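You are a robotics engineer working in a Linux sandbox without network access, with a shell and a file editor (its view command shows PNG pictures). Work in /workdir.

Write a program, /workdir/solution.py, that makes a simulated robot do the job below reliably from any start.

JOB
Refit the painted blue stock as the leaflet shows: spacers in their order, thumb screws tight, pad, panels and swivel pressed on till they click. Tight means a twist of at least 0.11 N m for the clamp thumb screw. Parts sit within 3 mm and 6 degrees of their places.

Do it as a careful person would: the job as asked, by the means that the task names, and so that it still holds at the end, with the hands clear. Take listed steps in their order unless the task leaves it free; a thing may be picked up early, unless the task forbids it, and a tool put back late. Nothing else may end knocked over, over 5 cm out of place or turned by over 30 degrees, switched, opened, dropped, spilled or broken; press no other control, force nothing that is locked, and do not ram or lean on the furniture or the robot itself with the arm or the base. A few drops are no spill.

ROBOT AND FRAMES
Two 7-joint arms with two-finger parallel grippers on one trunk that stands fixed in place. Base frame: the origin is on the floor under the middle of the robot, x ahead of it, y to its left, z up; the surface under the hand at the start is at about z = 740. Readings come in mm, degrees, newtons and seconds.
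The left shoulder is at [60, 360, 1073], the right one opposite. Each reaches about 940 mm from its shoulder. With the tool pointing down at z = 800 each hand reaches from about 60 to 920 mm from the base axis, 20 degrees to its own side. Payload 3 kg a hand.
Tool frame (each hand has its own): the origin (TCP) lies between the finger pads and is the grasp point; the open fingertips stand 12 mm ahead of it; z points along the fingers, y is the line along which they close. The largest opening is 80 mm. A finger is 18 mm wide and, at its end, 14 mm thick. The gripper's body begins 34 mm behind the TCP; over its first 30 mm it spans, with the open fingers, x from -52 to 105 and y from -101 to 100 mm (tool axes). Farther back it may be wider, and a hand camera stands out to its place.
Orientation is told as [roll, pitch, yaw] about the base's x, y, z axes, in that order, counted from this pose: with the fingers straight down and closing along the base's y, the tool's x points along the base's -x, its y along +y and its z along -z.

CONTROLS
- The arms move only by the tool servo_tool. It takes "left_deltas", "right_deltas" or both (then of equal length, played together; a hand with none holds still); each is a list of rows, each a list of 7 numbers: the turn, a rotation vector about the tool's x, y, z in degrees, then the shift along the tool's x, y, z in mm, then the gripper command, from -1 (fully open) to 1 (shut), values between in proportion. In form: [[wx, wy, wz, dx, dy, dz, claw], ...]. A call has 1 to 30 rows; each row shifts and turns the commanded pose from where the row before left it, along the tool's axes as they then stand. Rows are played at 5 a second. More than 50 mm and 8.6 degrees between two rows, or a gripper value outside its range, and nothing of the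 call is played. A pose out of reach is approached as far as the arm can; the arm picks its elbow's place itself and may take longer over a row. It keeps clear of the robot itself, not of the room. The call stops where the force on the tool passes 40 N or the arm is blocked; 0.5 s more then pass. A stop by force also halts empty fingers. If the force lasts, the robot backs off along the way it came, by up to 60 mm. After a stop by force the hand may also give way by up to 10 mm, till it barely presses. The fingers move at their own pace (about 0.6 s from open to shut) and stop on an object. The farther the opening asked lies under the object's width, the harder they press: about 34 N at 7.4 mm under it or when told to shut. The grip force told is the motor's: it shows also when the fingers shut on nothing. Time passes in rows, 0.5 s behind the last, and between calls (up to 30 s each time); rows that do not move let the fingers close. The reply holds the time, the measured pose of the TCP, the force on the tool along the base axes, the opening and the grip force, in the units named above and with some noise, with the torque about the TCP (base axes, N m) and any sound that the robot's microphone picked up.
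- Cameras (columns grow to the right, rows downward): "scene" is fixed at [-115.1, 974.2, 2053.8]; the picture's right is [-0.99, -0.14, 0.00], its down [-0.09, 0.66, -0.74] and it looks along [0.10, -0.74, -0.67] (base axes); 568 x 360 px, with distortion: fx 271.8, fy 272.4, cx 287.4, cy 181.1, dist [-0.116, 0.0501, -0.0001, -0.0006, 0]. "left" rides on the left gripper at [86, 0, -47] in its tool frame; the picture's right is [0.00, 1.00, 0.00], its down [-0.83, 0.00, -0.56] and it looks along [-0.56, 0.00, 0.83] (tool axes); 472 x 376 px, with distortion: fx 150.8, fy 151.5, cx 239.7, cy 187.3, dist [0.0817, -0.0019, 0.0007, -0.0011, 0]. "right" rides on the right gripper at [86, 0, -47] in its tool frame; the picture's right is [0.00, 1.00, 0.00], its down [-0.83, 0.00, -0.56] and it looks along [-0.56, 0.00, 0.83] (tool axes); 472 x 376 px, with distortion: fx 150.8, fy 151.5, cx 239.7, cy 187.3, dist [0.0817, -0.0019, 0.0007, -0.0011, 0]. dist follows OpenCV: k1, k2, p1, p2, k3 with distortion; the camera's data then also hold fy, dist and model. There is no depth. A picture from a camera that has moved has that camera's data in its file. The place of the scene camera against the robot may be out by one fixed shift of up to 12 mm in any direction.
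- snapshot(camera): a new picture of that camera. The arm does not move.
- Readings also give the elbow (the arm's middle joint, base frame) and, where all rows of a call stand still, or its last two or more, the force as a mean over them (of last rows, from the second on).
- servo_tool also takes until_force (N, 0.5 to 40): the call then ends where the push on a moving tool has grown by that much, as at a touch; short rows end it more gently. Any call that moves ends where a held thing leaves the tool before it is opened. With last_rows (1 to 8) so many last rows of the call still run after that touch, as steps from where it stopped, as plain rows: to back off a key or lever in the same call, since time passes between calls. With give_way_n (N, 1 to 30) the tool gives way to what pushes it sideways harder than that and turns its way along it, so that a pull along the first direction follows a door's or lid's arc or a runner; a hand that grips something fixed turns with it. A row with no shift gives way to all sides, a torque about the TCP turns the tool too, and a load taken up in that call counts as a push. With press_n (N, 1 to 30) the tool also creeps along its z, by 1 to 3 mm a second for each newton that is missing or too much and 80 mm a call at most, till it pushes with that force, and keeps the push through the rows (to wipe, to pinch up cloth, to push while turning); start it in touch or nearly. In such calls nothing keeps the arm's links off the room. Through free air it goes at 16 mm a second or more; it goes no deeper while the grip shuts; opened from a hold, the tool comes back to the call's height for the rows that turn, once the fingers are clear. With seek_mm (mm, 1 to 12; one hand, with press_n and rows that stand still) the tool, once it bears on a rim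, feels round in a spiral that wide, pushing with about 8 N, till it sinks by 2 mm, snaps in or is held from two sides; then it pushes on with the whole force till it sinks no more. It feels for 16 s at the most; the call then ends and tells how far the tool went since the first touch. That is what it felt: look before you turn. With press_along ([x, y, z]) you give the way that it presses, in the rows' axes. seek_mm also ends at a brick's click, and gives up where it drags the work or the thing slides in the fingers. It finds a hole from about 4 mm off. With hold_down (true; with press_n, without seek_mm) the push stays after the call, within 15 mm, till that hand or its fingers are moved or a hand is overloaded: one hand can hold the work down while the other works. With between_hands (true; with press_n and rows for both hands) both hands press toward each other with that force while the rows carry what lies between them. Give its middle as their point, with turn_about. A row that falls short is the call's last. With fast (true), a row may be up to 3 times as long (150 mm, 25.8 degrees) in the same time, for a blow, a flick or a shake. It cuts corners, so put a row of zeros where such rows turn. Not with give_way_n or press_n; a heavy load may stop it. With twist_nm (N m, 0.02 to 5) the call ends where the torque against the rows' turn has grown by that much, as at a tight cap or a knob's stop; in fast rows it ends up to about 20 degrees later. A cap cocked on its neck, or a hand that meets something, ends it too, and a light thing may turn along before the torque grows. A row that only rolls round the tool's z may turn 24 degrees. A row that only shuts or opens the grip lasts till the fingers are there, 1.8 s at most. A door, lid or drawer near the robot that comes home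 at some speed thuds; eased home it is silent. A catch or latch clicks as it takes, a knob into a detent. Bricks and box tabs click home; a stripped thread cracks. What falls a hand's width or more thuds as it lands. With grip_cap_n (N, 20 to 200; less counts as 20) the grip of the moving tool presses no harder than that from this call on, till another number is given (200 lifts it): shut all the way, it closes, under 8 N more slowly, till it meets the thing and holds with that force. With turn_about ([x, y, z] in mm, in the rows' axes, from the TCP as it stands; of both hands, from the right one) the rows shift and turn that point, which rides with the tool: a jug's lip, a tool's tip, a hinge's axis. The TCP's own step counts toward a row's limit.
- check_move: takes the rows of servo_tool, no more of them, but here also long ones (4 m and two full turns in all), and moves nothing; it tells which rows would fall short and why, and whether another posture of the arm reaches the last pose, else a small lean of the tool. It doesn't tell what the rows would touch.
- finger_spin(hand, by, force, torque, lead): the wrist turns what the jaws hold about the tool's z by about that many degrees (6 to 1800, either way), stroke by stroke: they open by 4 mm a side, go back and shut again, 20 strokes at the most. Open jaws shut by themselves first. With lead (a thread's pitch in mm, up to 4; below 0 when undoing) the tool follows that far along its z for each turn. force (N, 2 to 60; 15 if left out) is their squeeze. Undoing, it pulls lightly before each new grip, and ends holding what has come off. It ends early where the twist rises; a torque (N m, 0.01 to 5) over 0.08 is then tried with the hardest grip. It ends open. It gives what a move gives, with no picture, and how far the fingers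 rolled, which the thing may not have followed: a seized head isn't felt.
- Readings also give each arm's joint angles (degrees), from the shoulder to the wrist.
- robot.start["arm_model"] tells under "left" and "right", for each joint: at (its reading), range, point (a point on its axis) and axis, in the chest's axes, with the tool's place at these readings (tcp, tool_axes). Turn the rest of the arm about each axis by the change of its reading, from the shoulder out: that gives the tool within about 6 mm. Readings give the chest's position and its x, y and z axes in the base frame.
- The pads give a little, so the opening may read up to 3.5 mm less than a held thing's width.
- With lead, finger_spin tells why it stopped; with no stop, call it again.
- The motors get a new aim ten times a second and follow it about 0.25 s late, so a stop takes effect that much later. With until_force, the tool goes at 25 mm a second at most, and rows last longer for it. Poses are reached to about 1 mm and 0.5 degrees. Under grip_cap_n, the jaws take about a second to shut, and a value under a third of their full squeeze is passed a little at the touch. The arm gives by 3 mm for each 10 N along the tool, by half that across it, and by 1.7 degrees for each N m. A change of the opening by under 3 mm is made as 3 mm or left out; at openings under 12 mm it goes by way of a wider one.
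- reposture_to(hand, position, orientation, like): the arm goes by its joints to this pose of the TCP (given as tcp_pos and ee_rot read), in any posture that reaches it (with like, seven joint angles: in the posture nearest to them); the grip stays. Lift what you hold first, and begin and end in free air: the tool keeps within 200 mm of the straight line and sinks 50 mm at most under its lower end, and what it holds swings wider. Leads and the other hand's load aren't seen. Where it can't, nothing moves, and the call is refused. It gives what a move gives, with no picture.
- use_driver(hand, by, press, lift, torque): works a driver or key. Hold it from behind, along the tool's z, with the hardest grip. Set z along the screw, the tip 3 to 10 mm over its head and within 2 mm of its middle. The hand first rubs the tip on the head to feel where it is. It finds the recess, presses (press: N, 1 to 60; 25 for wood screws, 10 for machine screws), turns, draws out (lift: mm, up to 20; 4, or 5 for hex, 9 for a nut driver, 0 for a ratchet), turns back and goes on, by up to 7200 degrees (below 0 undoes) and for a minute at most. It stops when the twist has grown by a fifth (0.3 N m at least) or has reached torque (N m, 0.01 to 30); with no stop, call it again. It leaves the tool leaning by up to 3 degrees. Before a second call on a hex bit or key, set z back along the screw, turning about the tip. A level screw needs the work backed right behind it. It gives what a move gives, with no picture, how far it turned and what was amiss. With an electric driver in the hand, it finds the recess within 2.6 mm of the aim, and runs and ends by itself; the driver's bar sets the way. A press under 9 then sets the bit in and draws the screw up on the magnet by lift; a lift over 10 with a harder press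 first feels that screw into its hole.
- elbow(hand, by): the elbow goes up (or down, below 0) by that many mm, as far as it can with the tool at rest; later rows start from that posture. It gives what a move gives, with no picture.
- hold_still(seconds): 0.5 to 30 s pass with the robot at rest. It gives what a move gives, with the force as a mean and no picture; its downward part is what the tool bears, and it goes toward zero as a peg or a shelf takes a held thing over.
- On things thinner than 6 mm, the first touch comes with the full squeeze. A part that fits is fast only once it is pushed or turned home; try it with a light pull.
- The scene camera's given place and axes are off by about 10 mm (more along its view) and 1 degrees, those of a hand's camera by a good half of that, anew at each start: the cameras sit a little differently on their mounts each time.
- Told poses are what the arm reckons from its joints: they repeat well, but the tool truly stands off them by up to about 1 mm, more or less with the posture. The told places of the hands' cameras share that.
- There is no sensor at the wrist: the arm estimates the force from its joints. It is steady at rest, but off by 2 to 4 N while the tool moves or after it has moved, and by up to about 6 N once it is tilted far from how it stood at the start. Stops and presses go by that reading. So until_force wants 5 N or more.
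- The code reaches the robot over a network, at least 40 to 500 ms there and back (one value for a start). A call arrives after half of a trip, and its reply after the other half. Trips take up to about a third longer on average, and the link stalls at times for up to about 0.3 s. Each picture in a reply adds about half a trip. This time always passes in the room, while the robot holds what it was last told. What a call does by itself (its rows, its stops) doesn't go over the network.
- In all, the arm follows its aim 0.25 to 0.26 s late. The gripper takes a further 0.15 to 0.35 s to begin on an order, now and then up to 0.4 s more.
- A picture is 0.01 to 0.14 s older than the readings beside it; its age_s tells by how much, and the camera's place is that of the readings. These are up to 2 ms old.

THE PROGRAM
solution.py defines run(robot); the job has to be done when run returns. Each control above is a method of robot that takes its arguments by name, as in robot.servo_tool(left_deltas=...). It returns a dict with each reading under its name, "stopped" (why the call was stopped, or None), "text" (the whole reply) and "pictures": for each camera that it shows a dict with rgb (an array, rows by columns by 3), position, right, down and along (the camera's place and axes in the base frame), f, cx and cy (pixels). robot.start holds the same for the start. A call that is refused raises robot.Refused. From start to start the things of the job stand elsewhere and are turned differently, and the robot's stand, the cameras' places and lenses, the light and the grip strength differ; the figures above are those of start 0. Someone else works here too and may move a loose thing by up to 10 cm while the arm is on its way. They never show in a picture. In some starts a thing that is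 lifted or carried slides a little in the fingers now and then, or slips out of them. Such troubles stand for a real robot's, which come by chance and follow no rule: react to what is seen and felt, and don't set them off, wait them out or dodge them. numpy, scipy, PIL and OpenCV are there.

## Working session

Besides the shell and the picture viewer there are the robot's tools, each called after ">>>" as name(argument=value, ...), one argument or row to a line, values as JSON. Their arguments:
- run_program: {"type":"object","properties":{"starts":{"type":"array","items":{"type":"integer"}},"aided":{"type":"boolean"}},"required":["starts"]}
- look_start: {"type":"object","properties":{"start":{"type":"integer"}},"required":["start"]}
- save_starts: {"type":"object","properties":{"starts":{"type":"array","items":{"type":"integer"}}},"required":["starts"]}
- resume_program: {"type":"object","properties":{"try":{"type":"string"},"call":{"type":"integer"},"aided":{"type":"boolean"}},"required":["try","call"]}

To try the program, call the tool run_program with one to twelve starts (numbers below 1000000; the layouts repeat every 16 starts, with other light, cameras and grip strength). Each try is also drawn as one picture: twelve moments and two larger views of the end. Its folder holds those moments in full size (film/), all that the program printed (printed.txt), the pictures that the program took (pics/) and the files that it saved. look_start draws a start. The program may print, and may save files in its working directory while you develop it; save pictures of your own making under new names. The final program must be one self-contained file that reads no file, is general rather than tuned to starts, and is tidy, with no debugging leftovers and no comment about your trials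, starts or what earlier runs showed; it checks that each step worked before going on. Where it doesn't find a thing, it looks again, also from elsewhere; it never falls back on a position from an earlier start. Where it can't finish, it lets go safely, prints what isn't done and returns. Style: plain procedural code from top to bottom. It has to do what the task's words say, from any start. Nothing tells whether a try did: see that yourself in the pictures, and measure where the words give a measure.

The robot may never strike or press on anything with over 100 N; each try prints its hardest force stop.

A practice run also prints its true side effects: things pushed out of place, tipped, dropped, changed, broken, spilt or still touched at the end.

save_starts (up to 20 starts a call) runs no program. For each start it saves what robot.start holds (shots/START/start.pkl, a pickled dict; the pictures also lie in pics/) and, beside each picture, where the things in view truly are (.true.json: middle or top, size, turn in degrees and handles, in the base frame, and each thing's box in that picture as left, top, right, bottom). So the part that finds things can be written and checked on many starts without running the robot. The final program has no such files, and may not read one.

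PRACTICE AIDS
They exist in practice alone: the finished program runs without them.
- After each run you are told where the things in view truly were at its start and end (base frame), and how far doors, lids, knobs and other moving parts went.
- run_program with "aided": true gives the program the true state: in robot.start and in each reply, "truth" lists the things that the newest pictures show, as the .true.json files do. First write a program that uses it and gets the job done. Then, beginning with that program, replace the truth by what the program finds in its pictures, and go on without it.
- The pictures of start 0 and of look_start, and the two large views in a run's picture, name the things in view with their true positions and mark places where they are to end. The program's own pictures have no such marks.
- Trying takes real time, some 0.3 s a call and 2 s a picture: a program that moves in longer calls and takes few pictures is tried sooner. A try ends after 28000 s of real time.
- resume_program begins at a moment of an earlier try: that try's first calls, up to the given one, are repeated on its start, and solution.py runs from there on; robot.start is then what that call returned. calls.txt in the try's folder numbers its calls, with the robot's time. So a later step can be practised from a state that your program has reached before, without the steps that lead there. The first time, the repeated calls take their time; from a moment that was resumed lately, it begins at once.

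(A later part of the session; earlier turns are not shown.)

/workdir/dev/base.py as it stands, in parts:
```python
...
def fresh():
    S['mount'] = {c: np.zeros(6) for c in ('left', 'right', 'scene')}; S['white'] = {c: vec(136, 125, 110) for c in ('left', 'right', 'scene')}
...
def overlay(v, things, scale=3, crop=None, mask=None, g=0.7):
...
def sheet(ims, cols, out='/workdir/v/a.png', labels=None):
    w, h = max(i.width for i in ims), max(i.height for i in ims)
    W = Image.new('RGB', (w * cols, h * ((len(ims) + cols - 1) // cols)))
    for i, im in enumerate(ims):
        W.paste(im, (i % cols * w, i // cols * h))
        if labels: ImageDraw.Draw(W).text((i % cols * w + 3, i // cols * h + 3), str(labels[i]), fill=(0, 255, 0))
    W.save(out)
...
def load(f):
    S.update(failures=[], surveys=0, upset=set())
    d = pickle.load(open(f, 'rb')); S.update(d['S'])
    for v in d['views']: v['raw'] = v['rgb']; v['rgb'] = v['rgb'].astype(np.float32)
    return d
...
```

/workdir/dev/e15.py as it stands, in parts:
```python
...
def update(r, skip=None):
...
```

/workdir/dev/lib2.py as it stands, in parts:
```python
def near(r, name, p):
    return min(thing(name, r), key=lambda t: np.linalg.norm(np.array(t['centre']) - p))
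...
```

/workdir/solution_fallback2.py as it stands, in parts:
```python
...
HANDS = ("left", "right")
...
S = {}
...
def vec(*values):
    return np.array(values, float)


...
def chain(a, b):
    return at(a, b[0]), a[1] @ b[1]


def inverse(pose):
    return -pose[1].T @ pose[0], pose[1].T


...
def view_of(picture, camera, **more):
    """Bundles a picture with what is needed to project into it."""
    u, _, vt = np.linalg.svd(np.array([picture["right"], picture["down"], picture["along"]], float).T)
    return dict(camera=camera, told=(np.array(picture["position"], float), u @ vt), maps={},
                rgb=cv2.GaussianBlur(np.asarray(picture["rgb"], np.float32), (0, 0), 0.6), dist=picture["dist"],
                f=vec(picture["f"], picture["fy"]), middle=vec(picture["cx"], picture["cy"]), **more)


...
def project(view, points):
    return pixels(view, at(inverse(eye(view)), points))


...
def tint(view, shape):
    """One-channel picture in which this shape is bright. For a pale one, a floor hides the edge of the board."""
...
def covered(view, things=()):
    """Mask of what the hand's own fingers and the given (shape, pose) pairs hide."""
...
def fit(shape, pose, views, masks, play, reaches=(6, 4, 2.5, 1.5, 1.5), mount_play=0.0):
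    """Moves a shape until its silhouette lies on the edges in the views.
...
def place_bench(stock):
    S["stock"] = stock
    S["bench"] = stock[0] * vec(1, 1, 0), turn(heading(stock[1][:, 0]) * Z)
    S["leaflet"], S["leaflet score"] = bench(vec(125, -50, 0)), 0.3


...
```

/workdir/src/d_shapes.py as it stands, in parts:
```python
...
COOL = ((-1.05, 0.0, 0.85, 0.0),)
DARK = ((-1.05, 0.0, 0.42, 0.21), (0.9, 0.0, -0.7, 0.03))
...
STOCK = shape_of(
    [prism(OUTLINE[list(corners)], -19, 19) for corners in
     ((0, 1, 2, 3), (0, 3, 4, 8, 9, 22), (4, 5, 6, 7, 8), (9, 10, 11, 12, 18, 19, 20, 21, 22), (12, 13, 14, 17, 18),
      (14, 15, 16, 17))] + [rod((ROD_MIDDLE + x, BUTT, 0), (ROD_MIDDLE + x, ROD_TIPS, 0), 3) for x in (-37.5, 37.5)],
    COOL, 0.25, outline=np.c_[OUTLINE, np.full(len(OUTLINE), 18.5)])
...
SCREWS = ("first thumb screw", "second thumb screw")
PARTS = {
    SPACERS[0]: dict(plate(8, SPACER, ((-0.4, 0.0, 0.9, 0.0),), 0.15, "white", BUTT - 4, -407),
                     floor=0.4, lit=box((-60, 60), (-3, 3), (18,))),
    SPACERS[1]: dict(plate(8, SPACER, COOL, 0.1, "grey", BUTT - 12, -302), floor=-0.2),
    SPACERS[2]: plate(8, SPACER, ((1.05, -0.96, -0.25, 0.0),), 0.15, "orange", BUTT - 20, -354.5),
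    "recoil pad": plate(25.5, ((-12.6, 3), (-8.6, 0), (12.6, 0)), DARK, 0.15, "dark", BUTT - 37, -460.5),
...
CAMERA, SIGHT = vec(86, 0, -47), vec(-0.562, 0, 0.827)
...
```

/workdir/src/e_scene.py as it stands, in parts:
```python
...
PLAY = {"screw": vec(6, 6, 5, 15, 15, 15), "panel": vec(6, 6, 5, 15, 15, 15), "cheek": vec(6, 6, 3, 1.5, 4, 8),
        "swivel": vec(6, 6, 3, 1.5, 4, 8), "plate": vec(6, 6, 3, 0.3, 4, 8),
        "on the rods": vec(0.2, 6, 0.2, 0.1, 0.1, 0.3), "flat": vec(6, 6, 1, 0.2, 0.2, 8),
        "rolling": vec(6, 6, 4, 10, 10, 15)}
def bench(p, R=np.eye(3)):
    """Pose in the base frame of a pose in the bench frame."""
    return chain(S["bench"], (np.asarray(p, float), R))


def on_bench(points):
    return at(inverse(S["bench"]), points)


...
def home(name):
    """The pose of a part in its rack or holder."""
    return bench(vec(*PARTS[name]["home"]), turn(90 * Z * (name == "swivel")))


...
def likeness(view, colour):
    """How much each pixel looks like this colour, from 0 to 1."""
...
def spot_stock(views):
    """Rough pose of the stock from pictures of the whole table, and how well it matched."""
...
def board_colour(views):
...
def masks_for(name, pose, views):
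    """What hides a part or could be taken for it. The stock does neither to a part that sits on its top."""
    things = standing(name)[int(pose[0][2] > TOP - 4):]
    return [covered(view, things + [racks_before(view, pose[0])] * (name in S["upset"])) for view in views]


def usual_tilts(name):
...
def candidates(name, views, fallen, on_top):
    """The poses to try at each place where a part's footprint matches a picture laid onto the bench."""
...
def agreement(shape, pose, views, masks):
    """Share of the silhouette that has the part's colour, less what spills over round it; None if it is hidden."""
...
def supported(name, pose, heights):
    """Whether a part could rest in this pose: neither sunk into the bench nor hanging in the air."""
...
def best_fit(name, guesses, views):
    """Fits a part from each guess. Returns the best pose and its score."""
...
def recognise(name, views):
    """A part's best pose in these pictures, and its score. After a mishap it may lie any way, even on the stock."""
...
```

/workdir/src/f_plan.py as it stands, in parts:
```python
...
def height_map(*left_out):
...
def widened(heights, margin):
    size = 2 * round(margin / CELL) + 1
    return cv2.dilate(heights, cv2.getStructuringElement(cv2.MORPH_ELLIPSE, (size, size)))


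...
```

```bash
cd /workdir && sed -n 55,158p src/d_shapes.py; ls runs/092_start220/pics | grep png | sed -n '85,130p' | tr '\n' ' '; cat dev/base.py
```

```text
    (59.1, 68.7), (47.5, 41.8)])
BUTT, COMB, ROD_TIPS, ROD_MIDDLE = -167.5, -45.7, -205.0, 1.8
STOCK = shape_of(
    [prism(OUTLINE[list(corners)], -19, 19) for corners in
     ((0, 1, 2, 3), (0, 3, 4, 8, 9, 22), (4, 5, 6, 7, 8), (9, 10, 11, 12, 18, 19, 20, 21, 22), (12, 13, 14, 17, 18),
      (14, 15, 16, 17))] + [rod((ROD_MIDDLE + x, BUTT, 0), (ROD_MIDDLE + x, ROD_TIPS, 0), 3) for x in (-37.5, 37.5)],
    COOL, 0.25, outline=np.c_[OUTLINE, np.full(len(OUTLINE), 18.5)])


def plate(width, layers, tint, contrast, colour, seat, home):
    grips = [(Y, (x, 0, 20), width - 0.8, abs(x) / 3) for x in (0, -20, 20)]
    return shape_of([slab(134, 38.5, 15, layers) @ ON_EDGE], tint, contrast, kind="plate", colour=colour, grips=grips,
                    angles=(0, 0), spins=[], seat=(ROD_MIDDLE, seat, 0), clear=-25 * Y, thickness=width,
                    home=(9, home, 771.5))


def thumb_screw(y):
    pieces = [slab(25.6, 25.6, 12.8, ((-5.8, 0), (3.8, 0), (5.8, 2))),
              rod((0, 0, -6), (0, 0, -14), 6.2), rod((0, 0, -14), (0, 0, -30.8), 2.7)]
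    by_rim = [(turn(yaw * Z) @ Y, (0, 0, 0), 25.5, min(abs(yaw), 20) / 4) for yaw in (0, 8, -8, 16, -16, 60, -60)]
    by_faces = [(Z, (0, 0, 0), 11, 0), (turn(-23 * Y) @ Z, (1.5, 0, -3.6), 11, 1)]
    return shape_of(pieces, DARK, kind="screw", colour="dark", angles=(-8, 53), seat=(-25.7, y, 35.7), clear=5.5 * Z,
                    grips=by_rim + by_faces, spins=[turn(yaw * Z) for yaw in range(30, 360, 30)], rest=turn(-67 * Y))


LOOP_CORNERS = np.array([(0, 6, 3), (0, 17.3, 9), (0, 17.3, 21.5), (0, 14, 25)])
LOOP_SIDES = [rod(a, b, 1.7) * vec(1, side, 1) for a, b in zip(LOOP_CORNERS, LOOP_CORNERS[1:]) for side in (1, -1)]
LOOP_TOP = rod((0, -14.5, 25), (0, 14.5, 25), 1.9)
SWIVEL_BODY = rod((0, 0, -5.5), (0, 0, 7.2), 6.5)
SPACER = ((-3.8, 0), (3.8, 0))
SPACERS = ("white spacer", "grey spacer", "orange spacer")
SCREWS = ("first thumb screw", "second thumb screw")
PARTS = {
    SPACERS[0]: dict(plate(8, SPACER, ((-0.4, 0.0, 0.9, 0.0),), 0.15, "white", BUTT - 4, -407),
                     floor=0.4, lit=box((-60, 60), (-3, 3), (18,))),
    SPACERS[1]: dict(plate(8, SPACER, COOL, 0.1, "grey", BUTT - 12, -302), floor=-0.2),
    SPACERS[2]: plate(8, SPACER, ((1.05, -0.96, -0.25, 0.0),), 0.15, "orange", BUTT - 20, -354.5),
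    "recoil pad": plate(25.5, ((-12.6, 3), (-8.6, 0), (12.6, 0)), DARK, 0.15, "dark", BUTT - 37, -460.5),
    "cheek rest": shape_of(
        [np.vstack([box((x,), (-59.5, 59.5), (-z, z)) for x, z in ((16, 17.7), (0, 17.7), (-12.3, 11.5), (-14.5, 2))]),
         rod((16, -39, 0), (63.3, -39, 0), 3.9), rod((16, 39, 0), (63.3, 39, 0), 3.9)],
        COOL, unseen=[box((0, 16), (-59, 59), (-19, 19))], kind="cheek", colour="blue", angles=(0, 0),
        grips=[(X, (0.75, y, 4), 30.6, abs(y) / 3) for y in (0, -15, 15)],
        spins=[], seat=(COMB - 16, -74.5, 0), clear=-35 * X),
    SCREWS[0]: thumb_screw(-35.5),
    SCREWS[1]: thumb_screw(-113.5),
    "rubber panel": shape_of(
        [slab(58, 38, 12, ((0, 3), (3, 0), (9, 0), (12.2, 3)))], DARK, unseen=[box((-20, 20), (-3, 3), (-8,))],
        kind="panel", colour="dark", thickness=12, angles=(-30, 30),
        grips=[(X, (0, y, 12), 56.5, abs(y) / 2) for y in (0, -8, 8)]
        + [(Y, (x, 0, 12), 37, 3 + abs(x) / 4) for x in (0, -13, 13)],
        spins=[turn(180 * Z)], seat=(24.0, 98.4, 19), clear=3.5 * Z),
    "carbon panel": shape_of(
        [slab(32, 110, 7.5, ((3.5, 0), (7.8, 0), (9.2, 1.5)))], DARK,
        unseen=[box((-3, 3), (-38, 38), (-8,)), box((-16, 16), (-55, 55), (0,))], kind="panel", colour="dark",
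        thickness=9, angles=(-23, 23), grips=[(X, (0, y, 11.5), 31, abs(y) / 6) for y in (0, -15, 15, -30, 30)],
        spins=[turn(180 * Z)], seat=(24.3, -47.5, 19), clear=3.5 * Z),
    "swivel": shape_of(
        [rod((0, 0, 5), (0, 0, 7.2), 7), LOOP_TOP, *LOOP_SIDES], STEEL, 0.1, unseen=[rod((0, 0, -15.5), (0, 0, 5), 5)],
        lit=LOOP_TOP, kind="swivel", colour="grey",
        grips=[(turn(facet * Z) @ X, (0, 0, 8.5), 12.8, 0) for facet in (11.25, -11.25)] + [(Y, (0, 0, 22), 37, 30)],
        angles=(-30, 30), spins=[turn(180 * Z)], seat=(32.3, -144.4, 25.5), clear=0 * Z, home=(-157, 202.5, 779.5))}

# How each part looks after it has fallen over: the tilts to try, its height then, and the grips for taking it up.
# Such a grip is a closing axis, the way of the fingers, a place for the TCP and the width there.
OVER = [turn(180 * Y)]
FALLEN = {
    **{name: dict(PARTS[name], tilts=[turn(tilt * X) for tilt in (90, 68, -68, 52, -52)],
                  height=PARTS[name]["thickness"] / 2, lit=PARTS[name]["pieces"][0], cants=(0, -10, 10, -20, 20),
                  grips=[(Z, -side * Y, (x, side * 9.5, 0), 38) for x in (-45, 45, -57, 57) for side in (1, -1)])
       for name in (*SPACERS, "recoil pad")},
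    **{name: dict(PARTS[name], tilts=OVER, height=6,
                  grips=[(turn(yaw * Z) @ Y, Z, (0, 0, -21), 12) for yaw in range(0, 180, 30)]) for name in SCREWS},
    "cheek rest": dict(PARTS["cheek rest"], core=PARTS["cheek rest"]["pieces"][:1], play="flat", height=15.5,
                       unlit=[rod((46, y, 0), (63.3, y, 0), 3.9) for y in (-39, 39)],
                       grips=[(Y, -X, (48, y, 0), 7.5) for y in (-39, 39)],
                       tilts=[turn(yaw * Z) @ turn(-tilt * Y) for tilt in (90, 122) for yaw in (0, 180)]),
    "rubber panel": dict(PARTS["rubber panel"], tilts=OVER, height=12,
                         grips=[(Y, Z, (x, 0, -1.3), 37) for x in (0, -14, 14)] + [(X, Z, (0, 0, -1.3), 56.5)]),
    "carbon panel": dict(PARTS["carbon panel"], tilts=OVER, height=9,
                         grips=[(X, Z, (0, y, -4.3), 31) for y in (-36, -18, 18, 36)]),
    "swivel": dict(PARTS["swivel"], play="rolling", height=7, lit=SWIVEL_BODY,
                   tilts=[turn(yaw * Z) @ turn(85 * Y) for yaw in range(0, 360, 30)],
                   pieces=[SWIVEL_BODY, rod((0, 0, -15.5), (0, 0, -5.5), 3.4), LOOP_TOP, *LOOP_SIDES],
                   grips=[(R @ Y, R @ X, R @ vec(-7.5, 0, -8.5), 12.8)
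                          for R in (turn(roll * Z) for roll in (0, -18, 18))])}

WORK_BOARD = box((-200, 108), (-502, 356), (TABLE, BOARD))
RACKS = [box((-38, 53), (y - 10.5, y + 10.5), (BOARD, 764)) for y in (-302, -354.5, -407)]
FIXTURES = [box((-172, -142), (182, 337), (BOARD, 772)), box((-72, -21), (266, 288), (BOARD, 764)),
            box((43, 64), (227, 328), (BOARD, 764)), box((-111, -99), (-393, -291), (BOARD, 764)), *RACKS]
PEGS = [rod((x, y, BOARD), (x, y, 788), 7.5)
        for x, y in ((-70, 14), (-77, 152), (-53, 174), (34, 133), (70, 97), (73, -140))]
NEIGHBOUR = [box((14, 330), (376, 700), (TABLE, 753)), box((60, 330), (425, 700), (TABLE, 800)),
             box((200, 330), (385, 700), (TABLE, 920))]
LEAFLET = [box((8 * i, 260), (-222, 222), (TABLE, TABLE + 11 * i + 6)) for i in range(25)]

GRIPPER_ROW = 335
CAMERA, SIGHT = vec(86, 0, -47), vec(-0.562, 0, 0.827)
FINGER = np.vstack([skin((-9, 9), (0, 14), (-3, 12.5), 4.7), skin((-10, 10), (0, 21), (-15, -9), 7),
                    skin((-13, 13), (0, 33), (-35, -25), 9)])
HAND_BODY = np.vstack([skin((-32, 32), (-101, 101), (-70, -33), 10), skin((-56, -25), (-18, 18), (-80, -43), 10),
                       skin((31, 108), (-18, 18), (-83, -33), 10), skin((-45, 45), (-90, 50), (-230, -110), 25)])

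1259_left.png 125_left.png 1263_left.png 1267_left.png 1273_right.png 1277_right.png 1281_right.png 1288_left.png 128_left.png 1292_left.png 1296_left.png 1300_left.png 1304_left.png 1308_left.png 1312_left.png 1316_left.png 1320_left.png 1326_left.png 1330_left.png 1334_left.png 1338_left.png 1345_right.png 1349_right.png 1353_right.png 1359_left.png 1363_left.png 1367_left.png 1371_left.png 1376_left.png 1380_left.png 1384_left.png 1388_left.png 1392_left.png 140_left.png 155_right.png 159_right.png 163_right.png 168_right.png 172_right.png 176_right.png 179_right.png 221_right.png 225_right.png 229_right.png 234_right.png 238_right.png import pickle, glob, sys, time
from PIL import Image, ImageDraw
for f in sorted(glob.glob('/workdir/src/[a-j]_*.py')):
    exec(compile(open(f).read(), f, 'exec'))
np.set_printoptions(suppress=True, precision=2, linewidth=200)
RUNS = {int(d.split('start')[-1]): d for d in sorted(glob.glob('/workdir/runs/03[34]_start*'))}
def lv(f):
    p = pickle.load(open(f, 'rb'))
    return view_of(p, p['hand'], tool=p['tool'], jaws=p['w'], truth=p['truth'], raw=p['rgb'], name=f.split('/')[-1][:-4])
def lvs(s, pat): return [lv(f) for f in sorted(glob.glob(RUNS[s] + '/' + pat + '.pkl'))]
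def tr(v, name):
    t = v['truth'] or []
    if isinstance(t, dict): t = t['things']
    return [x for x in t if name in x['name']]
def fresh():
    S['mount'] = {c: np.zeros(6) for c in ('left', 'right', 'scene')}; S['white'] = {c: vec(136, 125, 110) for c in ('left', 'right', 'scene')}
fresh()
def overlay(v, things, scale=3, crop=None, mask=None, g=0.7):
    im = Image.fromarray((255 * (v['raw'] / 255.) ** g).astype(np.uint8)); im = im.resize((im.width * scale, im.height * scale), Image.BICUBIC)
    d = ImageDraw.Draw(im); m = covered(v) if mask is None else mask; alluv = []
    for shape, pose in things:
        p, uv, n = contour(v, shape, pose, m)
        alluv += list(uv)
        for (u, w) in (uv + 0.5) * scale - 0.5: d.rectangle([u - .5, w - .5, u + .5, w + .5], fill=(255, 255, 0))
    if crop:
        c = ((np.min(alluv, 0) + np.max(alluv, 0)) / 2 if alluv else vec(236, 188)) * scale
        im = im.crop((int(c[0] - crop[0] / 2), int(c[1] - crop[1] / 2), int(c[0] + crop[0] / 2), int(c[1] + crop[1] / 2)))
    return im
def sheet(ims, cols, out='/workdir/v/a.png', labels=None):
    w, h = max(i.width for i in ims), max(i.height for i in ims)
    W = Image.new('RGB', (w * cols, h * ((len(ims) + cols - 1) // cols)))
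    for i, im in enumerate(ims):
        W.paste(im, (i % cols * w, i // cols * h))
        if labels: ImageDraw.Draw(W).text((i % cols * w + 3, i // cols * h + 3), str(labels[i]), fill=(0, 255, 0))
    W.save(out)
def flat(vs, o, u, w, a0, a1, b0, b1, res=0.25, grid=10, g=0.6, mode='median'):
    o, u, w = map(np.array, (o, u, w))
    a, b = np.meshgrid(np.arange(a0, a1, res), np.arange(b0, b1, res)); P = o + a[..., None] * u + b[..., None] * w
    ims = []
    for v in vs:
        uv = project(v, P).astype(np.float32)
        im = cv2.remap(v['raw'], uv, None, cv2.INTER_CUBIC).astype(float); im[sample(covered(v), uv, 1) > 0] = np.nan; ims.append(im)
    return ims
def gridim(im, a0, a1, b0, b1, res, grid=10, g=0.6):
    im = Image.fromarray((255 * (np.nan_to_num(im).clip(0, 255) / 255.) ** g).astype(np.uint8)); d = ImageDraw.Draw(im)
    A = range(-(-a0 // grid) * grid, a1 + 1, grid)
    for b in range(-(-b0 // grid) * grid, b1 + 1, grid):
        d.text((0, (b - b0) / res - 5), str(b), fill=(255, 255, 0))
        for a in A:
            x, y = (a - a0) / res, (b - b0) / res; d.line([x - 1, y, x + 1, y], fill=(255, 0, 0)); d.line([x, y - 1, x, y + 1], fill=(255, 0, 0))
    for a in A: d.text(((a - a0) / res - 8, 0), str(a), fill=(255, 255, 0))
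    return im

CAL = pickle.load(open('/workdir/dev/cal2.pkl', 'rb'))[1]
def setup(s):
    fresh()
    for h in HANDS: S['mount'][h] = CAL[s, h][0]
    S['stock'] = CAL[s, 'left'][1]
    S['bench'] = (S['stock'][0] * vec(1, 1, 0), turn(heading(S['stock'][1][:, 0]) * Z))
    for h in HANDS: S['white'][h] = board_colour(lvs(s, 'over_%s*' % h))
    S['poses'] = {n: bench(p['home'], turn(90 * Z) if n == 'swivel' else np.eye(3)) for n, p in PARTS.items() if 'home' in p}

def rundir(s): return sorted(glob.glob('/workdir/runs/*_start%s' % s))[-1]
def load(f):
    S.update(failures=[], surveys=0, upset=set())
    d = pickle.load(open(f, 'rb')); S.update(d['S'])
    for v in d['views']: v['raw'] = v['rgb']; v['rgb'] = v['rgb'].astype(np.float32)
    return d
def fingers_on(im, v, scale):
    m = cv2.resize(covered(v), None, fx=scale, fy=scale, interpolation=cv2.INTER_NEAREST); e = m - cv2.erode(m, np.ones((3, 3), np.uint8))
    a = np.array(im); a[e > 0] = (255, 0, 0); return Image.fromarray(a)
def wrap(a): return (a + 180.0) % 360.0 - 180.0
```

```bash
cd /workdir && cat > dev/near.py <<'EOF'
# usage: near.py RUNDIR x y z from to  -> crops round a true point in the program's own pictures
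import sys, json, glob, os, numpy as np, cv2
from PIL import Image, ImageDraw
run, P, a, b = sys.argv[1], np.array(list(map(float, sys.argv[2:5]))), int(sys.argv[5]), int(sys.argv[6])
R = int(sys.argv[7]) if len(sys.argv) > 7 else 45
out = []
for f in sorted(glob.glob('runs/%s/pics/*.json' % run), key=lambda f: int(os.path.basename(f).split('_')[0])):
    n = int(os.path.basename(f).split('_')[0])
    if not a <= n <= b or 'scene' in f or 'true' in f: continue
    c = json.load(open(f))
    d = P - np.array(c['position']); l = np.array([d @ np.array(c[k]) for k in ('right', 'down', 'along')])
    if l[2] < 30: continue
    u, v = c['cx'] + c['f'] * l[0] / l[2], c['cy'] + c['f'] * l[1] / l[2]
    if not (10 < u < 460 and 10 < v < 330): continue
    im = Image.open(f[:-5] + '.png').convert('RGB').crop((int(u - R), int(v - R), int(u + R), int(v + R))).resize((270, 270), Image.BICUBIC)
    im = Image.fromarray((255 * (np.array(im) / 255.) ** 0.7).astype(np.uint8))
    ImageDraw.Draw(im).text((3, 3), '%d d=%d' % (n, np.linalg.norm(d)), fill=(255, 0, 0)); out.append((np.linalg.norm(d), n, im))
out = sorted(sorted(out, key=lambda e: e[0])[:15], key=lambda e: e[1])
W = Image.new('RGB', (270 * 5, 270 * ((len(out) + 4) // 5)))
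for i, (_, n, im) in enumerate(out): W.paste(im, (i % 5 * 270, i // 5 * 270))
W.save('v/a.png')
EOF
python3 dev/near.py 092_start220 505 448 762 500 950; grep -n -i "snapshot" runs/092_start220/calls.txt | awk '{print $1}' | sed -n '90,150p' | tr '\n' ' '; sed -n 1,3p runs/092_start220/calls.txt
```

```text
585:585 591:591 604:604 608:608 612:612 616:616 625:625 654:654 658:658 662:662 666:666 670:670 674:674 678:678 682:682 686:686 689:689 695:695 699:699 703:703 707:707 713:713 717:717 721:721 728:728 732:732 736:736 740:740 744:744 748:748 752:752 756:756 760:760 767:767 771:771 775:775 779:779 786:786 790:790 794:794 800:800 804:804 808:808 812:812 816:816 820:820 824:824 828:828 832:832 838:838 842:842 846:846 850:850 856:856 860:860 864:864 870:870 874:874 878:878 882:882 886:886 1 0.3 s check_move
2 3.1 s servo_tool
3 5.1 s reposture_to
```

View /workdir/v/a.png

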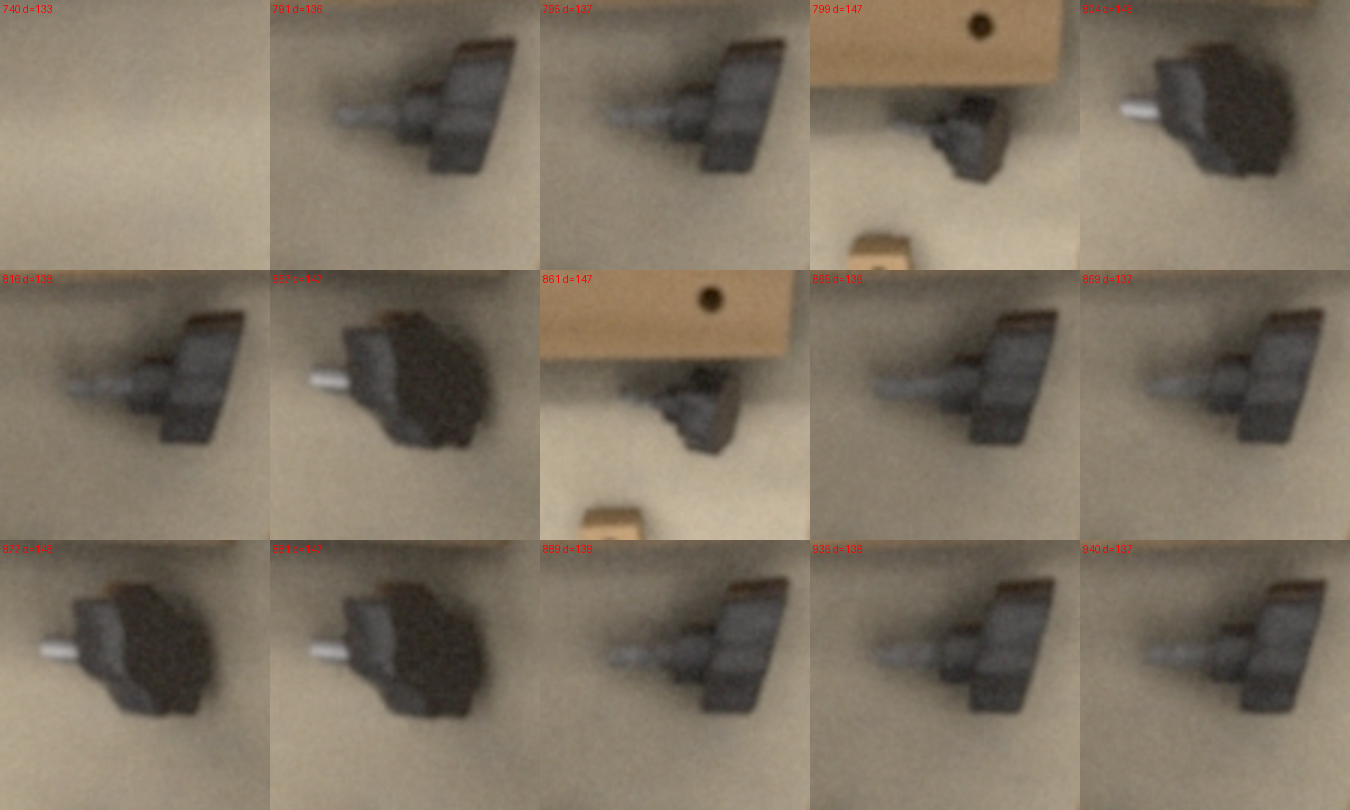

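```bash
cd /workdir && sed -n 1,100p src/c_vision.py; cat runs/092_start220/pics/791_left.json; ls dev | tr '\n' ' '
```

```text
# ---------------------------------------------------------------- pictures and silhouette fitting

def view_of(picture, camera, **more):
    """Bundles a picture with what is needed to project into it."""
    u, _, vt = np.linalg.svd(np.array([picture["right"], picture["down"], picture["along"]], float).T)
    return dict(camera=camera, told=(np.array(picture["position"], float), u @ vt), maps={},
                rgb=cv2.GaussianBlur(np.asarray(picture["rgb"], np.float32), (0, 0), 0.6), dist=picture["dist"],
                f=vec(picture["f"], picture["fy"]), middle=vec(picture["cx"], picture["cy"]), **more)


def snap(hand):
    picture = listen(S["robot"].snapshot(camera=hand))["pictures"][hand]
    return view_of(picture, hand, tool=tool(hand), jaws=opening(hand))


def eye(view, change=0.0):
    """Pose of the camera with the correction of its mount."""
    mount = S["mount"][view["camera"]] + change
    return chain(view["told"], (mount[:3], turn(mount[3:])))


def pixels(view, local):
    """Pixel places of points given in the camera's axes."""
    flat = local[..., :2] / np.maximum(local[..., 2:], 1.0)
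    x, y = flat[..., 0], flat[..., 1]
    k1, k2, p1, p2 = view["dist"][:4]
    r2 = np.minimum(x * x + y * y, 6.0)
    gain = 1 + k1 * r2 + k2 * r2 * r2
    bent = [x * gain + 2 * p1 * x * y + p2 * (r2 + 2 * x * x), y * gain + p1 * (r2 + 2 * y * y) + 2 * p2 * x * y]
    return np.stack(bent, -1) * view["f"] + view["middle"]


def project(view, points):
    return pixels(view, at(inverse(eye(view)), points))


def sample(image, uv, outside=0.0):
    uv = np.clip(uv, -50, 2000).astype(np.float32).reshape(-1, uv.shape[-2], 2)
    return cv2.remap(image, uv, None, cv2.INTER_LINEAR, borderValue=outside)


def tint(view, shape):
    """One-channel picture in which this shape is bright. For a pale one, a floor hides the edge of the board."""
    key = shape["tint"], shape.get("floor", -9.0)
    if key not in view["maps"]:
        colours, table = view["rgb"] / S["white"][view["camera"]], np.array(shape["tint"])
        view["maps"][key] = np.maximum((colours @ table[:, :3].T + table[:, 3]).min(2), key[1]).astype(np.float32)
    return view["maps"][key]


def along_edges(view, corners, seen_from, spacing=3.0):
    """Evenly spaced points on a closed polygon, with the edge that each lies on."""
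    following = np.roll(corners, -1, 0)
    uv = np.clip(pixels(view, at(seen_from, corners)), -300, 800)
    ends = np.concatenate([[0], np.cumsum(np.linalg.norm(np.roll(uv, -1, 0) - uv, axis=1))])
    steps = np.linspace(0, ends[-1], max(8, int(ends[-1] / spacing)), endpoint=False)
    edge = np.clip(np.searchsorted(ends, steps, "right") - 1, 0, len(corners) - 1)
    share = (steps - ends[edge]) / np.maximum(np.diff(ends)[edge], 1e-9)
    way = following[edge] - corners[edge]
    return corners[edge] + share[:, None] * way, way


def hull_of(view, piece, seen_from):
    """Points on the silhouette of a convex piece, with their edge directions."""
    local = at(seen_from, piece)
    flat = local[:, :2] / np.maximum(local[:, 2:], 1.0)
    order = cv2.convexHull(flat.astype(np.float32), returnPoints=False)[:, 0]
    return along_edges(view, piece[order], seen_from)


def paint(view, mask, pieces, pose):
    seen_from = chain(inverse(eye(view)), pose)
    for piece in pieces:
        if at(seen_from, piece)[:, 2].max() > 5:
            uv = pixels(view, at(seen_from, hull_of(view, piece, seen_from)[0]))
            cv2.fillPoly(mask, [np.round(np.clip(uv, -3000, 3000) * 8).astype(np.int32)], 1, shift=3)
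    return mask


def covered(view, things=()):
    """Mask of what the hand's own fingers and the given (shape, pose) pairs hide."""
    if "fingers" not in view["maps"]:
        mask = np.zeros(view["rgb"].shape[:2], np.uint8)
        if "tool" in view:
            paint(view, mask, finger_pieces(view["jaws"]), view["tool"])
            mask[GRIPPER_ROW:] = 1
        view["maps"]["fingers"] = mask
    mask = view["maps"]["fingers"].copy()
    for shape, pose in things:
        paint(view, mask, shape["pieces"], pose)
    return cv2.dilate(mask, np.ones((5, 5), np.uint8))


def contour(view, shape, pose, hidden):
    """Visible silhouette points in the shape's axes, their pixels and their outward normals."""
    seen_from = chain(inverse(eye(view)), pose)
    own = np.zeros_like(hidden)
    if "outline" in shape:
{"position": [490.5, 407.2, 891.8], "right": [0.0029, 1.0, -0.001], "down": [0.8236, -0.0019, 0.5672], "along": [0.5672, -0.0024, -0.8236], "f": 150.8, "cx": 239.7, "cy": 187.3, "fy": 151.5, "dist": [0.0817, -0.0019, 0.0007, -0.0011, 0], "model": "radial", "age_s": 0.038}ba.py ba5L.pkl base.py c1.py c2.py c3.py cache.py cal.pkl cal2.pkl calib.py cam.py ck1.py ck2.py collect.py dbg.py e1.py e10.py e11.py e12.py e13.py e14.py e15.py e2.py e3.py e4.py e5.py e6.py e7.py e8.py e9.py exp_drop.py exp_meet.py exp_tip.py fall1.py fall2.py fall3.py fall4.py hops.py idx.pkl idx.py inst.pkl lay.py layouts.pkl lean.py lean2.py lib0.py lib1.py lib1q.py lib2.py mc.py near.py nook.py orth.py par_carbon.pkl par_cheek.pkl par_orange.pkl par_pad.pkl par_rubber.pkl par_screw.pkl par_swivel.pkl peek.py pl0.py pl1.py pl2.py pl3.py plan1.py plates.pkl pv.py rack.py reg.py reg2.py reg3.py resc1.py s1.py scores.py shapes.py smoke.py st1.py st2.py sw.py swv.py swv2.py t1.py t10.py t11.py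 t12.py t13.py t14.py t2.py t3.py t4.py t5.py t6.py t7.py t8.py t9.py top.pkl trace.py v41.py vf.py w1.py w2.py w3.py w4.py 
```

```bash
cd /workdir && cat dev/pv.py | head -40; sed -n 100,178p src/c_vision.py; sed -n 1,28p src/a_head.py
```

```text
import sys; sys.path.insert(0,'dev')
from orth import *
def planeview(Cs,o,u,v,a0,a1,b0,b1,res=0.2,grid=10,g=.6):
    o,u,v=map(np.array,(o,u,v))
    ims=[ortho(c,o+u*a0+v*b0,u,v,int((a1-a0)/res),int((b1-b0)/res),res) for c in Cs]
    im=np.median(ims,0); im=Image.fromarray((255*(im/255.)**g).astype(np.uint8)); d=ImageDraw.Draw(im)
    for b in range(b0,b1+1,grid):
        d.text((0,(b-b0)/res-5),str(b),fill=(255,255,0))
        for a in range(a0,a1+1,grid):
            x,y=(a-a0)/res,(b-b0)/res; d.line([x-1,y,x+1,y],fill=(255,0,0)); d.line([x,y-1,x,y+1],fill=(255,0,0))
    for a in range(a0,a1+1,grid): d.text(((a-a0)/res-8,0),str(a),fill=(255,255,0))
    return im
if __name__=='__main__':
  R='runs/005_start5/'
  c=lambda n:[camera(load(R+n+'.pkl'),x2[:12])]
  a=planeview(c('hand_0_80'),[500,-20,1000],[-1,0,0],[0,0,-1],-80,120,-160,40,0.35,20)
  b=planeview(c('hand_180_0'),[500,-20,1000],[1,0,0],[0,0,-1],-80,120,-160,40,0.35,20)
  e=planeview(c('near_150'),[500,-11,999.2],[-1,0,0],[0,0,-1],-50,50,-50,20,0.14,10)
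  W=Image.new('RGB',(1900,600)); W.paste(a,(0,0)); W.paste(b,(580,0)); W.paste(e,(1160,0)); W.save('v/a.png')
    if "outline" in shape:
        points, ways = along_edges(view, shape["outline"], seen_from)
        sight = points - inverse(seen_from)[0]
        sight /= np.linalg.norm(sight, axis=1, keepdims=True)
        facing_away = (np.cross(Z, ways) * sight).sum(1) / np.linalg.norm(ways, axis=1) > 0.03
        points, ways = points[facing_away], ways[facing_away]
    else:
        points, ways = map(np.concatenate, zip(*(hull_of(view, piece, seen_from) for piece in shape["pieces"])))
        paint(view, own, shape["pieces"], pose)
    local = at(seen_from, points)
    uv = pixels(view, local)
    tangent = pixels(view, at(seen_from, points + 0.01 * ways)) - uv
    normal = tangent[:, ::-1] * vec(1, -1) / np.maximum(np.linalg.norm(tangent, axis=1, keepdims=True), 1e-9)
    if not len(uv):
        return points, uv, normal
    free = (sample(hidden, uv + 2 * normal, 1)[0] + sample(hidden, uv - 2 * normal, 1)[0] == 0) & (local[:, 2] > 15)
    free &= sample(own, uv + 2 * normal)[0] == 0
    return points[free], uv[free], normal[free]


def find_edges(image, uv, normal, reach):
    """Offset and strength of the steepest fall of brightness along each normal."""
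    steps = np.arange(-math.ceil(2 * reach) - 3, math.ceil(2 * reach) + 4) * 0.5
    line = uv[:, None] + steps[:, None] * normal[:, None]
    side = normal[:, None, ::-1] * vec(1, -1)
    profile = sum(sample(image, line + k * side, np.nan) for k in (-1, 0, 1)) / 3
    fall = np.nan_to_num(profile[:, :-4] - profile[:, 4:])
    steps, inner = steps[3:-3], fall[:, 1:-1]
    peak = (inner >= fall[:, :-2]) & (inner > fall[:, 2:])
    best = np.argmax(inner * peak * np.exp(-0.5 * (steps / reach) ** 2), axis=1)
    rows = np.arange(len(uv))
    before, top, after = (fall[rows, best + k] for k in range(3))
    fine = 0.25 * (before - after) / np.minimum(before - 2 * top + after, -1e-6)
    return steps[best] + np.clip(fine, -0.5, 0.5), np.maximum(top, 0) * peak[rows, best]


def nudged(pose, change):
    return pose[0] + change[:3], turn(change[3:6]) @ pose[1]


def fit(shape, pose, views, masks, play, reaches=(6, 4, 2.5, 1.5, 1.5), mount_play=0.0):
    """Moves a shape until its silhouette lies on the edges in the views.

    play holds the expected errors of the pose (shift, then turn, along the base axes); with
    mount_play the camera's mount is corrected as well. Returns the pose and the share of the
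    silhouette that found an edge.
    """
    play = np.concatenate([play, [0.3], mount_play * vec(1, 1, 1, 0.12, 0.12, 0.12)])
    free = np.flatnonzero(play)
    total, support = np.zeros(13), 0.0
    for reach in reaches:
        slopes, misses, weights = [], [], []
        for view, mask in zip(views, masks):
            points, uv, normal = contour(view, shape, pose, mask)
            if len(points) < 4:
                continue
            offset, strength = find_edges(tint(view, shape), uv, normal, reach)
            local = at(inverse(eye(view)), at(pose, points))
            flows = [(pixels(view, local + 0.05 * axis) - uv) / 0.05 for axis in (X, Y, Z)]
            slope = np.stack([(flow * normal).sum(1) for flow in flows], 1)
            world = slope @ eye(view)[1].T
            slopes.append(np.hstack([world, np.radians(np.cross(points @ pose[1].T, world)), np.ones((len(uv), 1)),
                                     -slope, np.radians(np.cross(slope, local))]))
            misses.append(offset - total[6])
            weights.append(np.clip(strength / shape["contrast"], 0, 1) ** 2)
        if not slopes:
            return pose, 0.0
        slopes, misses, weights = np.vstack(slopes)[:, free], np.concatenate(misses), np.concatenate(weights)
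        change = np.zeros(13)
        for scale in (reach, reach / 2, reach / 4, reach / 4):
            trust = weights / (1 + ((misses - slopes @ change[free]) / scale) ** 2)
            normal_matrix = slopes.T @ (slopes * trust[:, None]) + np.diag(play[free] ** -2.0)
            pull = slopes.T @ (trust * misses) - total[free] / play[free] ** 2
            change[free] = np.linalg.solve(normal_matrix, pull)
        pose, total = nudged(pose, change), total + change
        if mount_play:
            S["mount"][views[0]["camera"]] = S["mount"][views[0]["camera"]] + change[7:]
        support = np.mean(np.sqrt(weights) * np.exp(-0.5 * ((misses - slopes @ change[free]) / 0.7) ** 2))
    return pose, support
"""Refits the blue butt stock: spacers, pad, cheek rest, thumb screws, panels and swivel.

Lengths are in mm. A pose is a pair (position, rotation matrix). The bench frame has the axes of
the stock and its origin on the floor under the place where the stock is first found.
"""
import contextlib
import itertools
import math
import re

import cv2
import numpy as np
from scipy.spatial import cKDTree
from scipy.spatial.transform import Rotation

X, Y, Z = np.eye(3)
DOWN = np.diag([-1.0, 1.0, -1.0])
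HANDS = ("left", "right")
SIDE = {"left": 1.0, "right": -1.0}
S = {}


class Trouble(Exception):
    """A step did not work; it may be tried again."""


# ---------------------------------------------------------------- geometry
```

```bash
cd /workdir && cat >> dev/base.py <<'EOF'

import json, os
def pic_list(run, hand=None):
    fs = [f for f in glob.glob('/workdir/runs/%s/pics/*.json' % run) if 'scene' not in f and 'true' not in f]
    out = sorted((int(os.path.basename(f).split('_')[0]), os.path.basename(f)[:-5].split('_')[1]) for f in fs)
    return [e for e in out if hand in (None, e[1])]
def pic(run, n, hand, jaws=80):
    f = '/workdir/runs/%s/pics/%03d_%s' % (run, n, hand)
    c = json.load(open(f + '.json')); c['rgb'] = np.array(Image.open(f + '.png').convert('RGB'))
    Rc = np.array([(0, 1, 0), (-0.827, 0, -0.562), (-0.562, 0, 0.827)]).T
    v = view_of(c, hand, jaws=jaws, raw=c['rgb'], name=str(n))
    v['tool'] = chain(v['told'], inverse((CAMERA, Rc)))
    return v
def from_pics(run):
    """Calibration of both cameras from the first pictures of a run."""
    fresh(); S.update(poses={}, done=set(), upset=set(), stuck=set(), failures=[], surveys=0, held={})
    place_bench(spot_stock([pic(run, 0, h) for h in HANDS])[0])
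    for hand in HANDS[::-1]:
        views = [pic(run, n, hand) for n, _ in pic_list(run, hand)[1:8]]
        S["white"][hand], masks, fits = board_colour(views), [covered(view) for view in views], []
        for depth in (0, 12, -12, 24):
            S["mount"][hand] = vec(0, 0, depth, 0, 0, 0)
            rough = spot_stock(views[:1])[0] or S["stock"]
            found = fit(STOCK, rough, views, masks, vec(5, 5, 2, 0.5, 0.5, 2), (10, 8, 6, 4, 2.5, 1.5, 1.5, 1.5), 5.0)
            fits.append((*found, S["mount"][hand]))
        pose, support, S["mount"][hand] = max(fits, key=lambda result: result[1])
        place_bench(pose)
    S["poses"] = {name: home(name) for name in PARTS if "home" in PARTS[name]}
    S["leaflet"] = bench(vec(200, -50, 0))
EOF
cat > dev/u1.py <<'EOF'
exec(open('dev/base.py').read())
run = '092_start220'; from_pics(run)
print(S['mount'], S['white'])
print([n for n, h in pic_list(run) if 735 < n < 830])
name = SCREWS[1]
for up in (0, 1):
  S['upset'] = {name} if up else set()
  for ns in ((795, 799, 804), (857, 861, 865)):
    views = [pic(run, n, 'left') for n in ns]
    pose, score = recognise(name, views)
    print(ns, score, on_bench(pose[0]), pose[1][:, 2])
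    masks = masks_for(name, pose, views)
    print('  agreement', agreement(PARTS[name], pose, views, masks), 'support', fit(PARTS[name], pose, views, masks, PLAY['screw'], (1.5,))[1], supported(name, pose, widened(height_map(name), 4)))
ims = [overlay(v, [(PARTS[name], pose)], 5, (400, 400)) for v in views]
for v in views:
    w = dict(v, raw=np.dstack([likeness(v, 'dark') * 255] * 3)); ims.append(overlay(w, [(PARTS[name], pose)], 5, (400, 400), g=1))
    c = project(v, [pose[0]])[0].astype(int); print(v['rgb'][c[1], c[0]] / S['white']['left'])
sheet(ims, 3)
EOF
python3 dev/u1.py
```

```text
{'left': array([1.  , 2.36, 3.49, 0.16, 0.41, 0.78]), 'right': array([ -0.68,  -4.13, -21.92,  -0.45,   0.05,  -0.11]), 'scene': array([0., 0., 0., 0., 0., 0.])} {'left': array([139.52, 125.44, 102.63], dtype=float32), 'right': array([154.73, 130.05, 107.05], dtype=float32), 'scene': array([136., 125., 110.])}
[736, 740, 743, 750, 754, 758, 762, 768, 772, 776, 783, 787, 791, 795, 799, 804, 808, 812, 816, 823, 827]
(795, 799, 804) 0.22665844740701344 [ -3.1  247.21 765.63] [-0.8   0.44  0.41]
  agreement 0.6811682 support 0.33227096114282983 True
(857, 861, 865) 0.22215718983185392 [ -2.86 247.08 765.67] [-0.79  0.45  0.41]
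  agreement 0.675068 support 0.3432674803263216 True
(795, 799, 804) 0.22665844740701344 [ -3.1  247.21 765.63] [-0.8   0.44  0.41]
  agreement 0.6811682 support 0.33227096114282983 True
(857, 861, 865) 0.22215718983185392 [ -2.86 247.08 765.67] [-0.79  0.45  0.41]
  agreement 0.675068 support 0.3432674803263216 True
[0.43 0.44 0.53]
[0.49 0.53 0.61]
[0.37 0.39 0.44]
```

View /workdir/v/a.png

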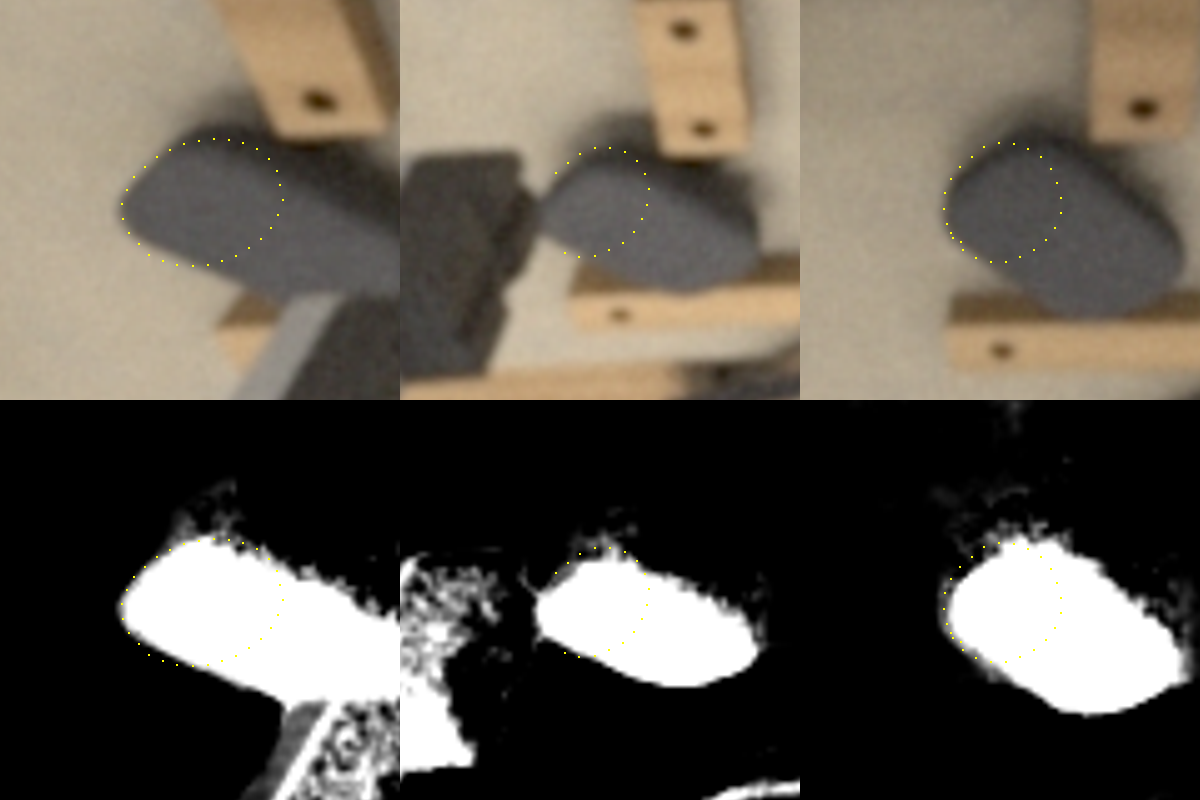

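```bash
cd /workdir && cat > dev/u1.py <<'EOF'
exec(open('dev/base.py').read())
run = '092_start220'; from_pics(run)
sv = [pic(run, n, 'left') for n in (750, 754, 758, 762)]
for n in ('carbon panel', 'rubber panel'):
    S['poses'][n], sc = recognise(n, sv); print(n, sc, on_bench(S['poses'][n][0]))
name = SCREWS[1]; S['upset'] = {name}
pose, score = recognise(name, sv); print('survey', score, on_bench(pose[0]), pose[1][:, 2])
for ns in ((795, 799, 804), (857, 861, 865)):
    views = [pic(run, n, 'left') for n in ns]
    for g in candidates(name, views, False, False):
        pose, score = best_fit(name, g, views)
        masks = masks_for(name, pose, views)
        print(ns, round(score, 2), on_bench(pose[0]), pose[1][:, 2], 'agr', agreement(PARTS[name], pose, views, masks), 'sup', fit(PARTS[name], pose, views, masks, PLAY['screw'], (1.5,))[1], supported(name, pose, widened(height_map(name), 4)))
    g = [(vec(505, 448, 763), t) for t in usual_tilts(name)]
    pose, score = best_fit(name, g, views); masks = masks_for(name, pose, views)
    print(' true', round(score, 2), on_bench(pose[0]), pose[1][:, 2], 'agr', agreement(PARTS[name], pose, views, masks), 'sup', fit(PARTS[name], pose, views, masks, PLAY['screw'], (1.5,))[1], supported(name, pose, widened(height_map(name), 4)))
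ims = [overlay(v, [(PARTS[name], pose)], 5, (400, 400)) for v in views]
for v in views:
    w = dict(v, raw=np.dstack([likeness(v, 'dark') * 255] * 3)); ims.append(overlay(w, [(PARTS[name], pose)], 5, (400, 400), g=1))
    c = project(v, [pose[0]])[0].astype(int); print(v['rgb'][c[1], c[0]] / S['white']['left'])
for v in views:
    w = dict(v, raw=np.dstack([np.clip(tint(v, PARTS[name]) * 200 + 230, 0, 255)] * 3)); ims.append(overlay(w, [(PARTS[name], pose)], 5, (400, 400), g=1))
sheet(ims, 3)
print(DARK, COOL)
EOF
python3 dev/u1.py
```

```text
carbon panel 0.5064065684785066 [117.43 289.18 753.55]
rubber panel 0.6862098969908781 [  6.05 261.29 760.07]
survey 0.30083328205809734 [-121.25  317.77  766.31] [-0.04  0.92  0.39]
(795, 799, 804) 0.18 [-121.3   317.5   767.42] [-0.03  0.91  0.41] agr 0.43723595 sup 0.4042333908173621 True
 true 0.04 [-124.84  305.87  761.46] [-0.97 -0.21  0.13] agr 0.3997457 sup 0.11336647596895656 True
(857, 861, 865) 0.18 [-121.25  317.51  766.42] [-0.03  0.92  0.39] agr 0.4222416 sup 0.4134810262869713 True
 true 0.1 [-120.85  315.36  761.98] [-0.02  0.97  0.26] agr 0.41948205 sup 0.2525367999455161 True
[0.18 0.17 0.17]
[0.35 0.37 0.44]
[0.26 0.27 0.31]
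((-1.05, 0.0, 0.42, 0.21), (0.9, 0.0, -0.7, 0.03)) ((-1.05, 0.0, 0.85, 0.0),)
```

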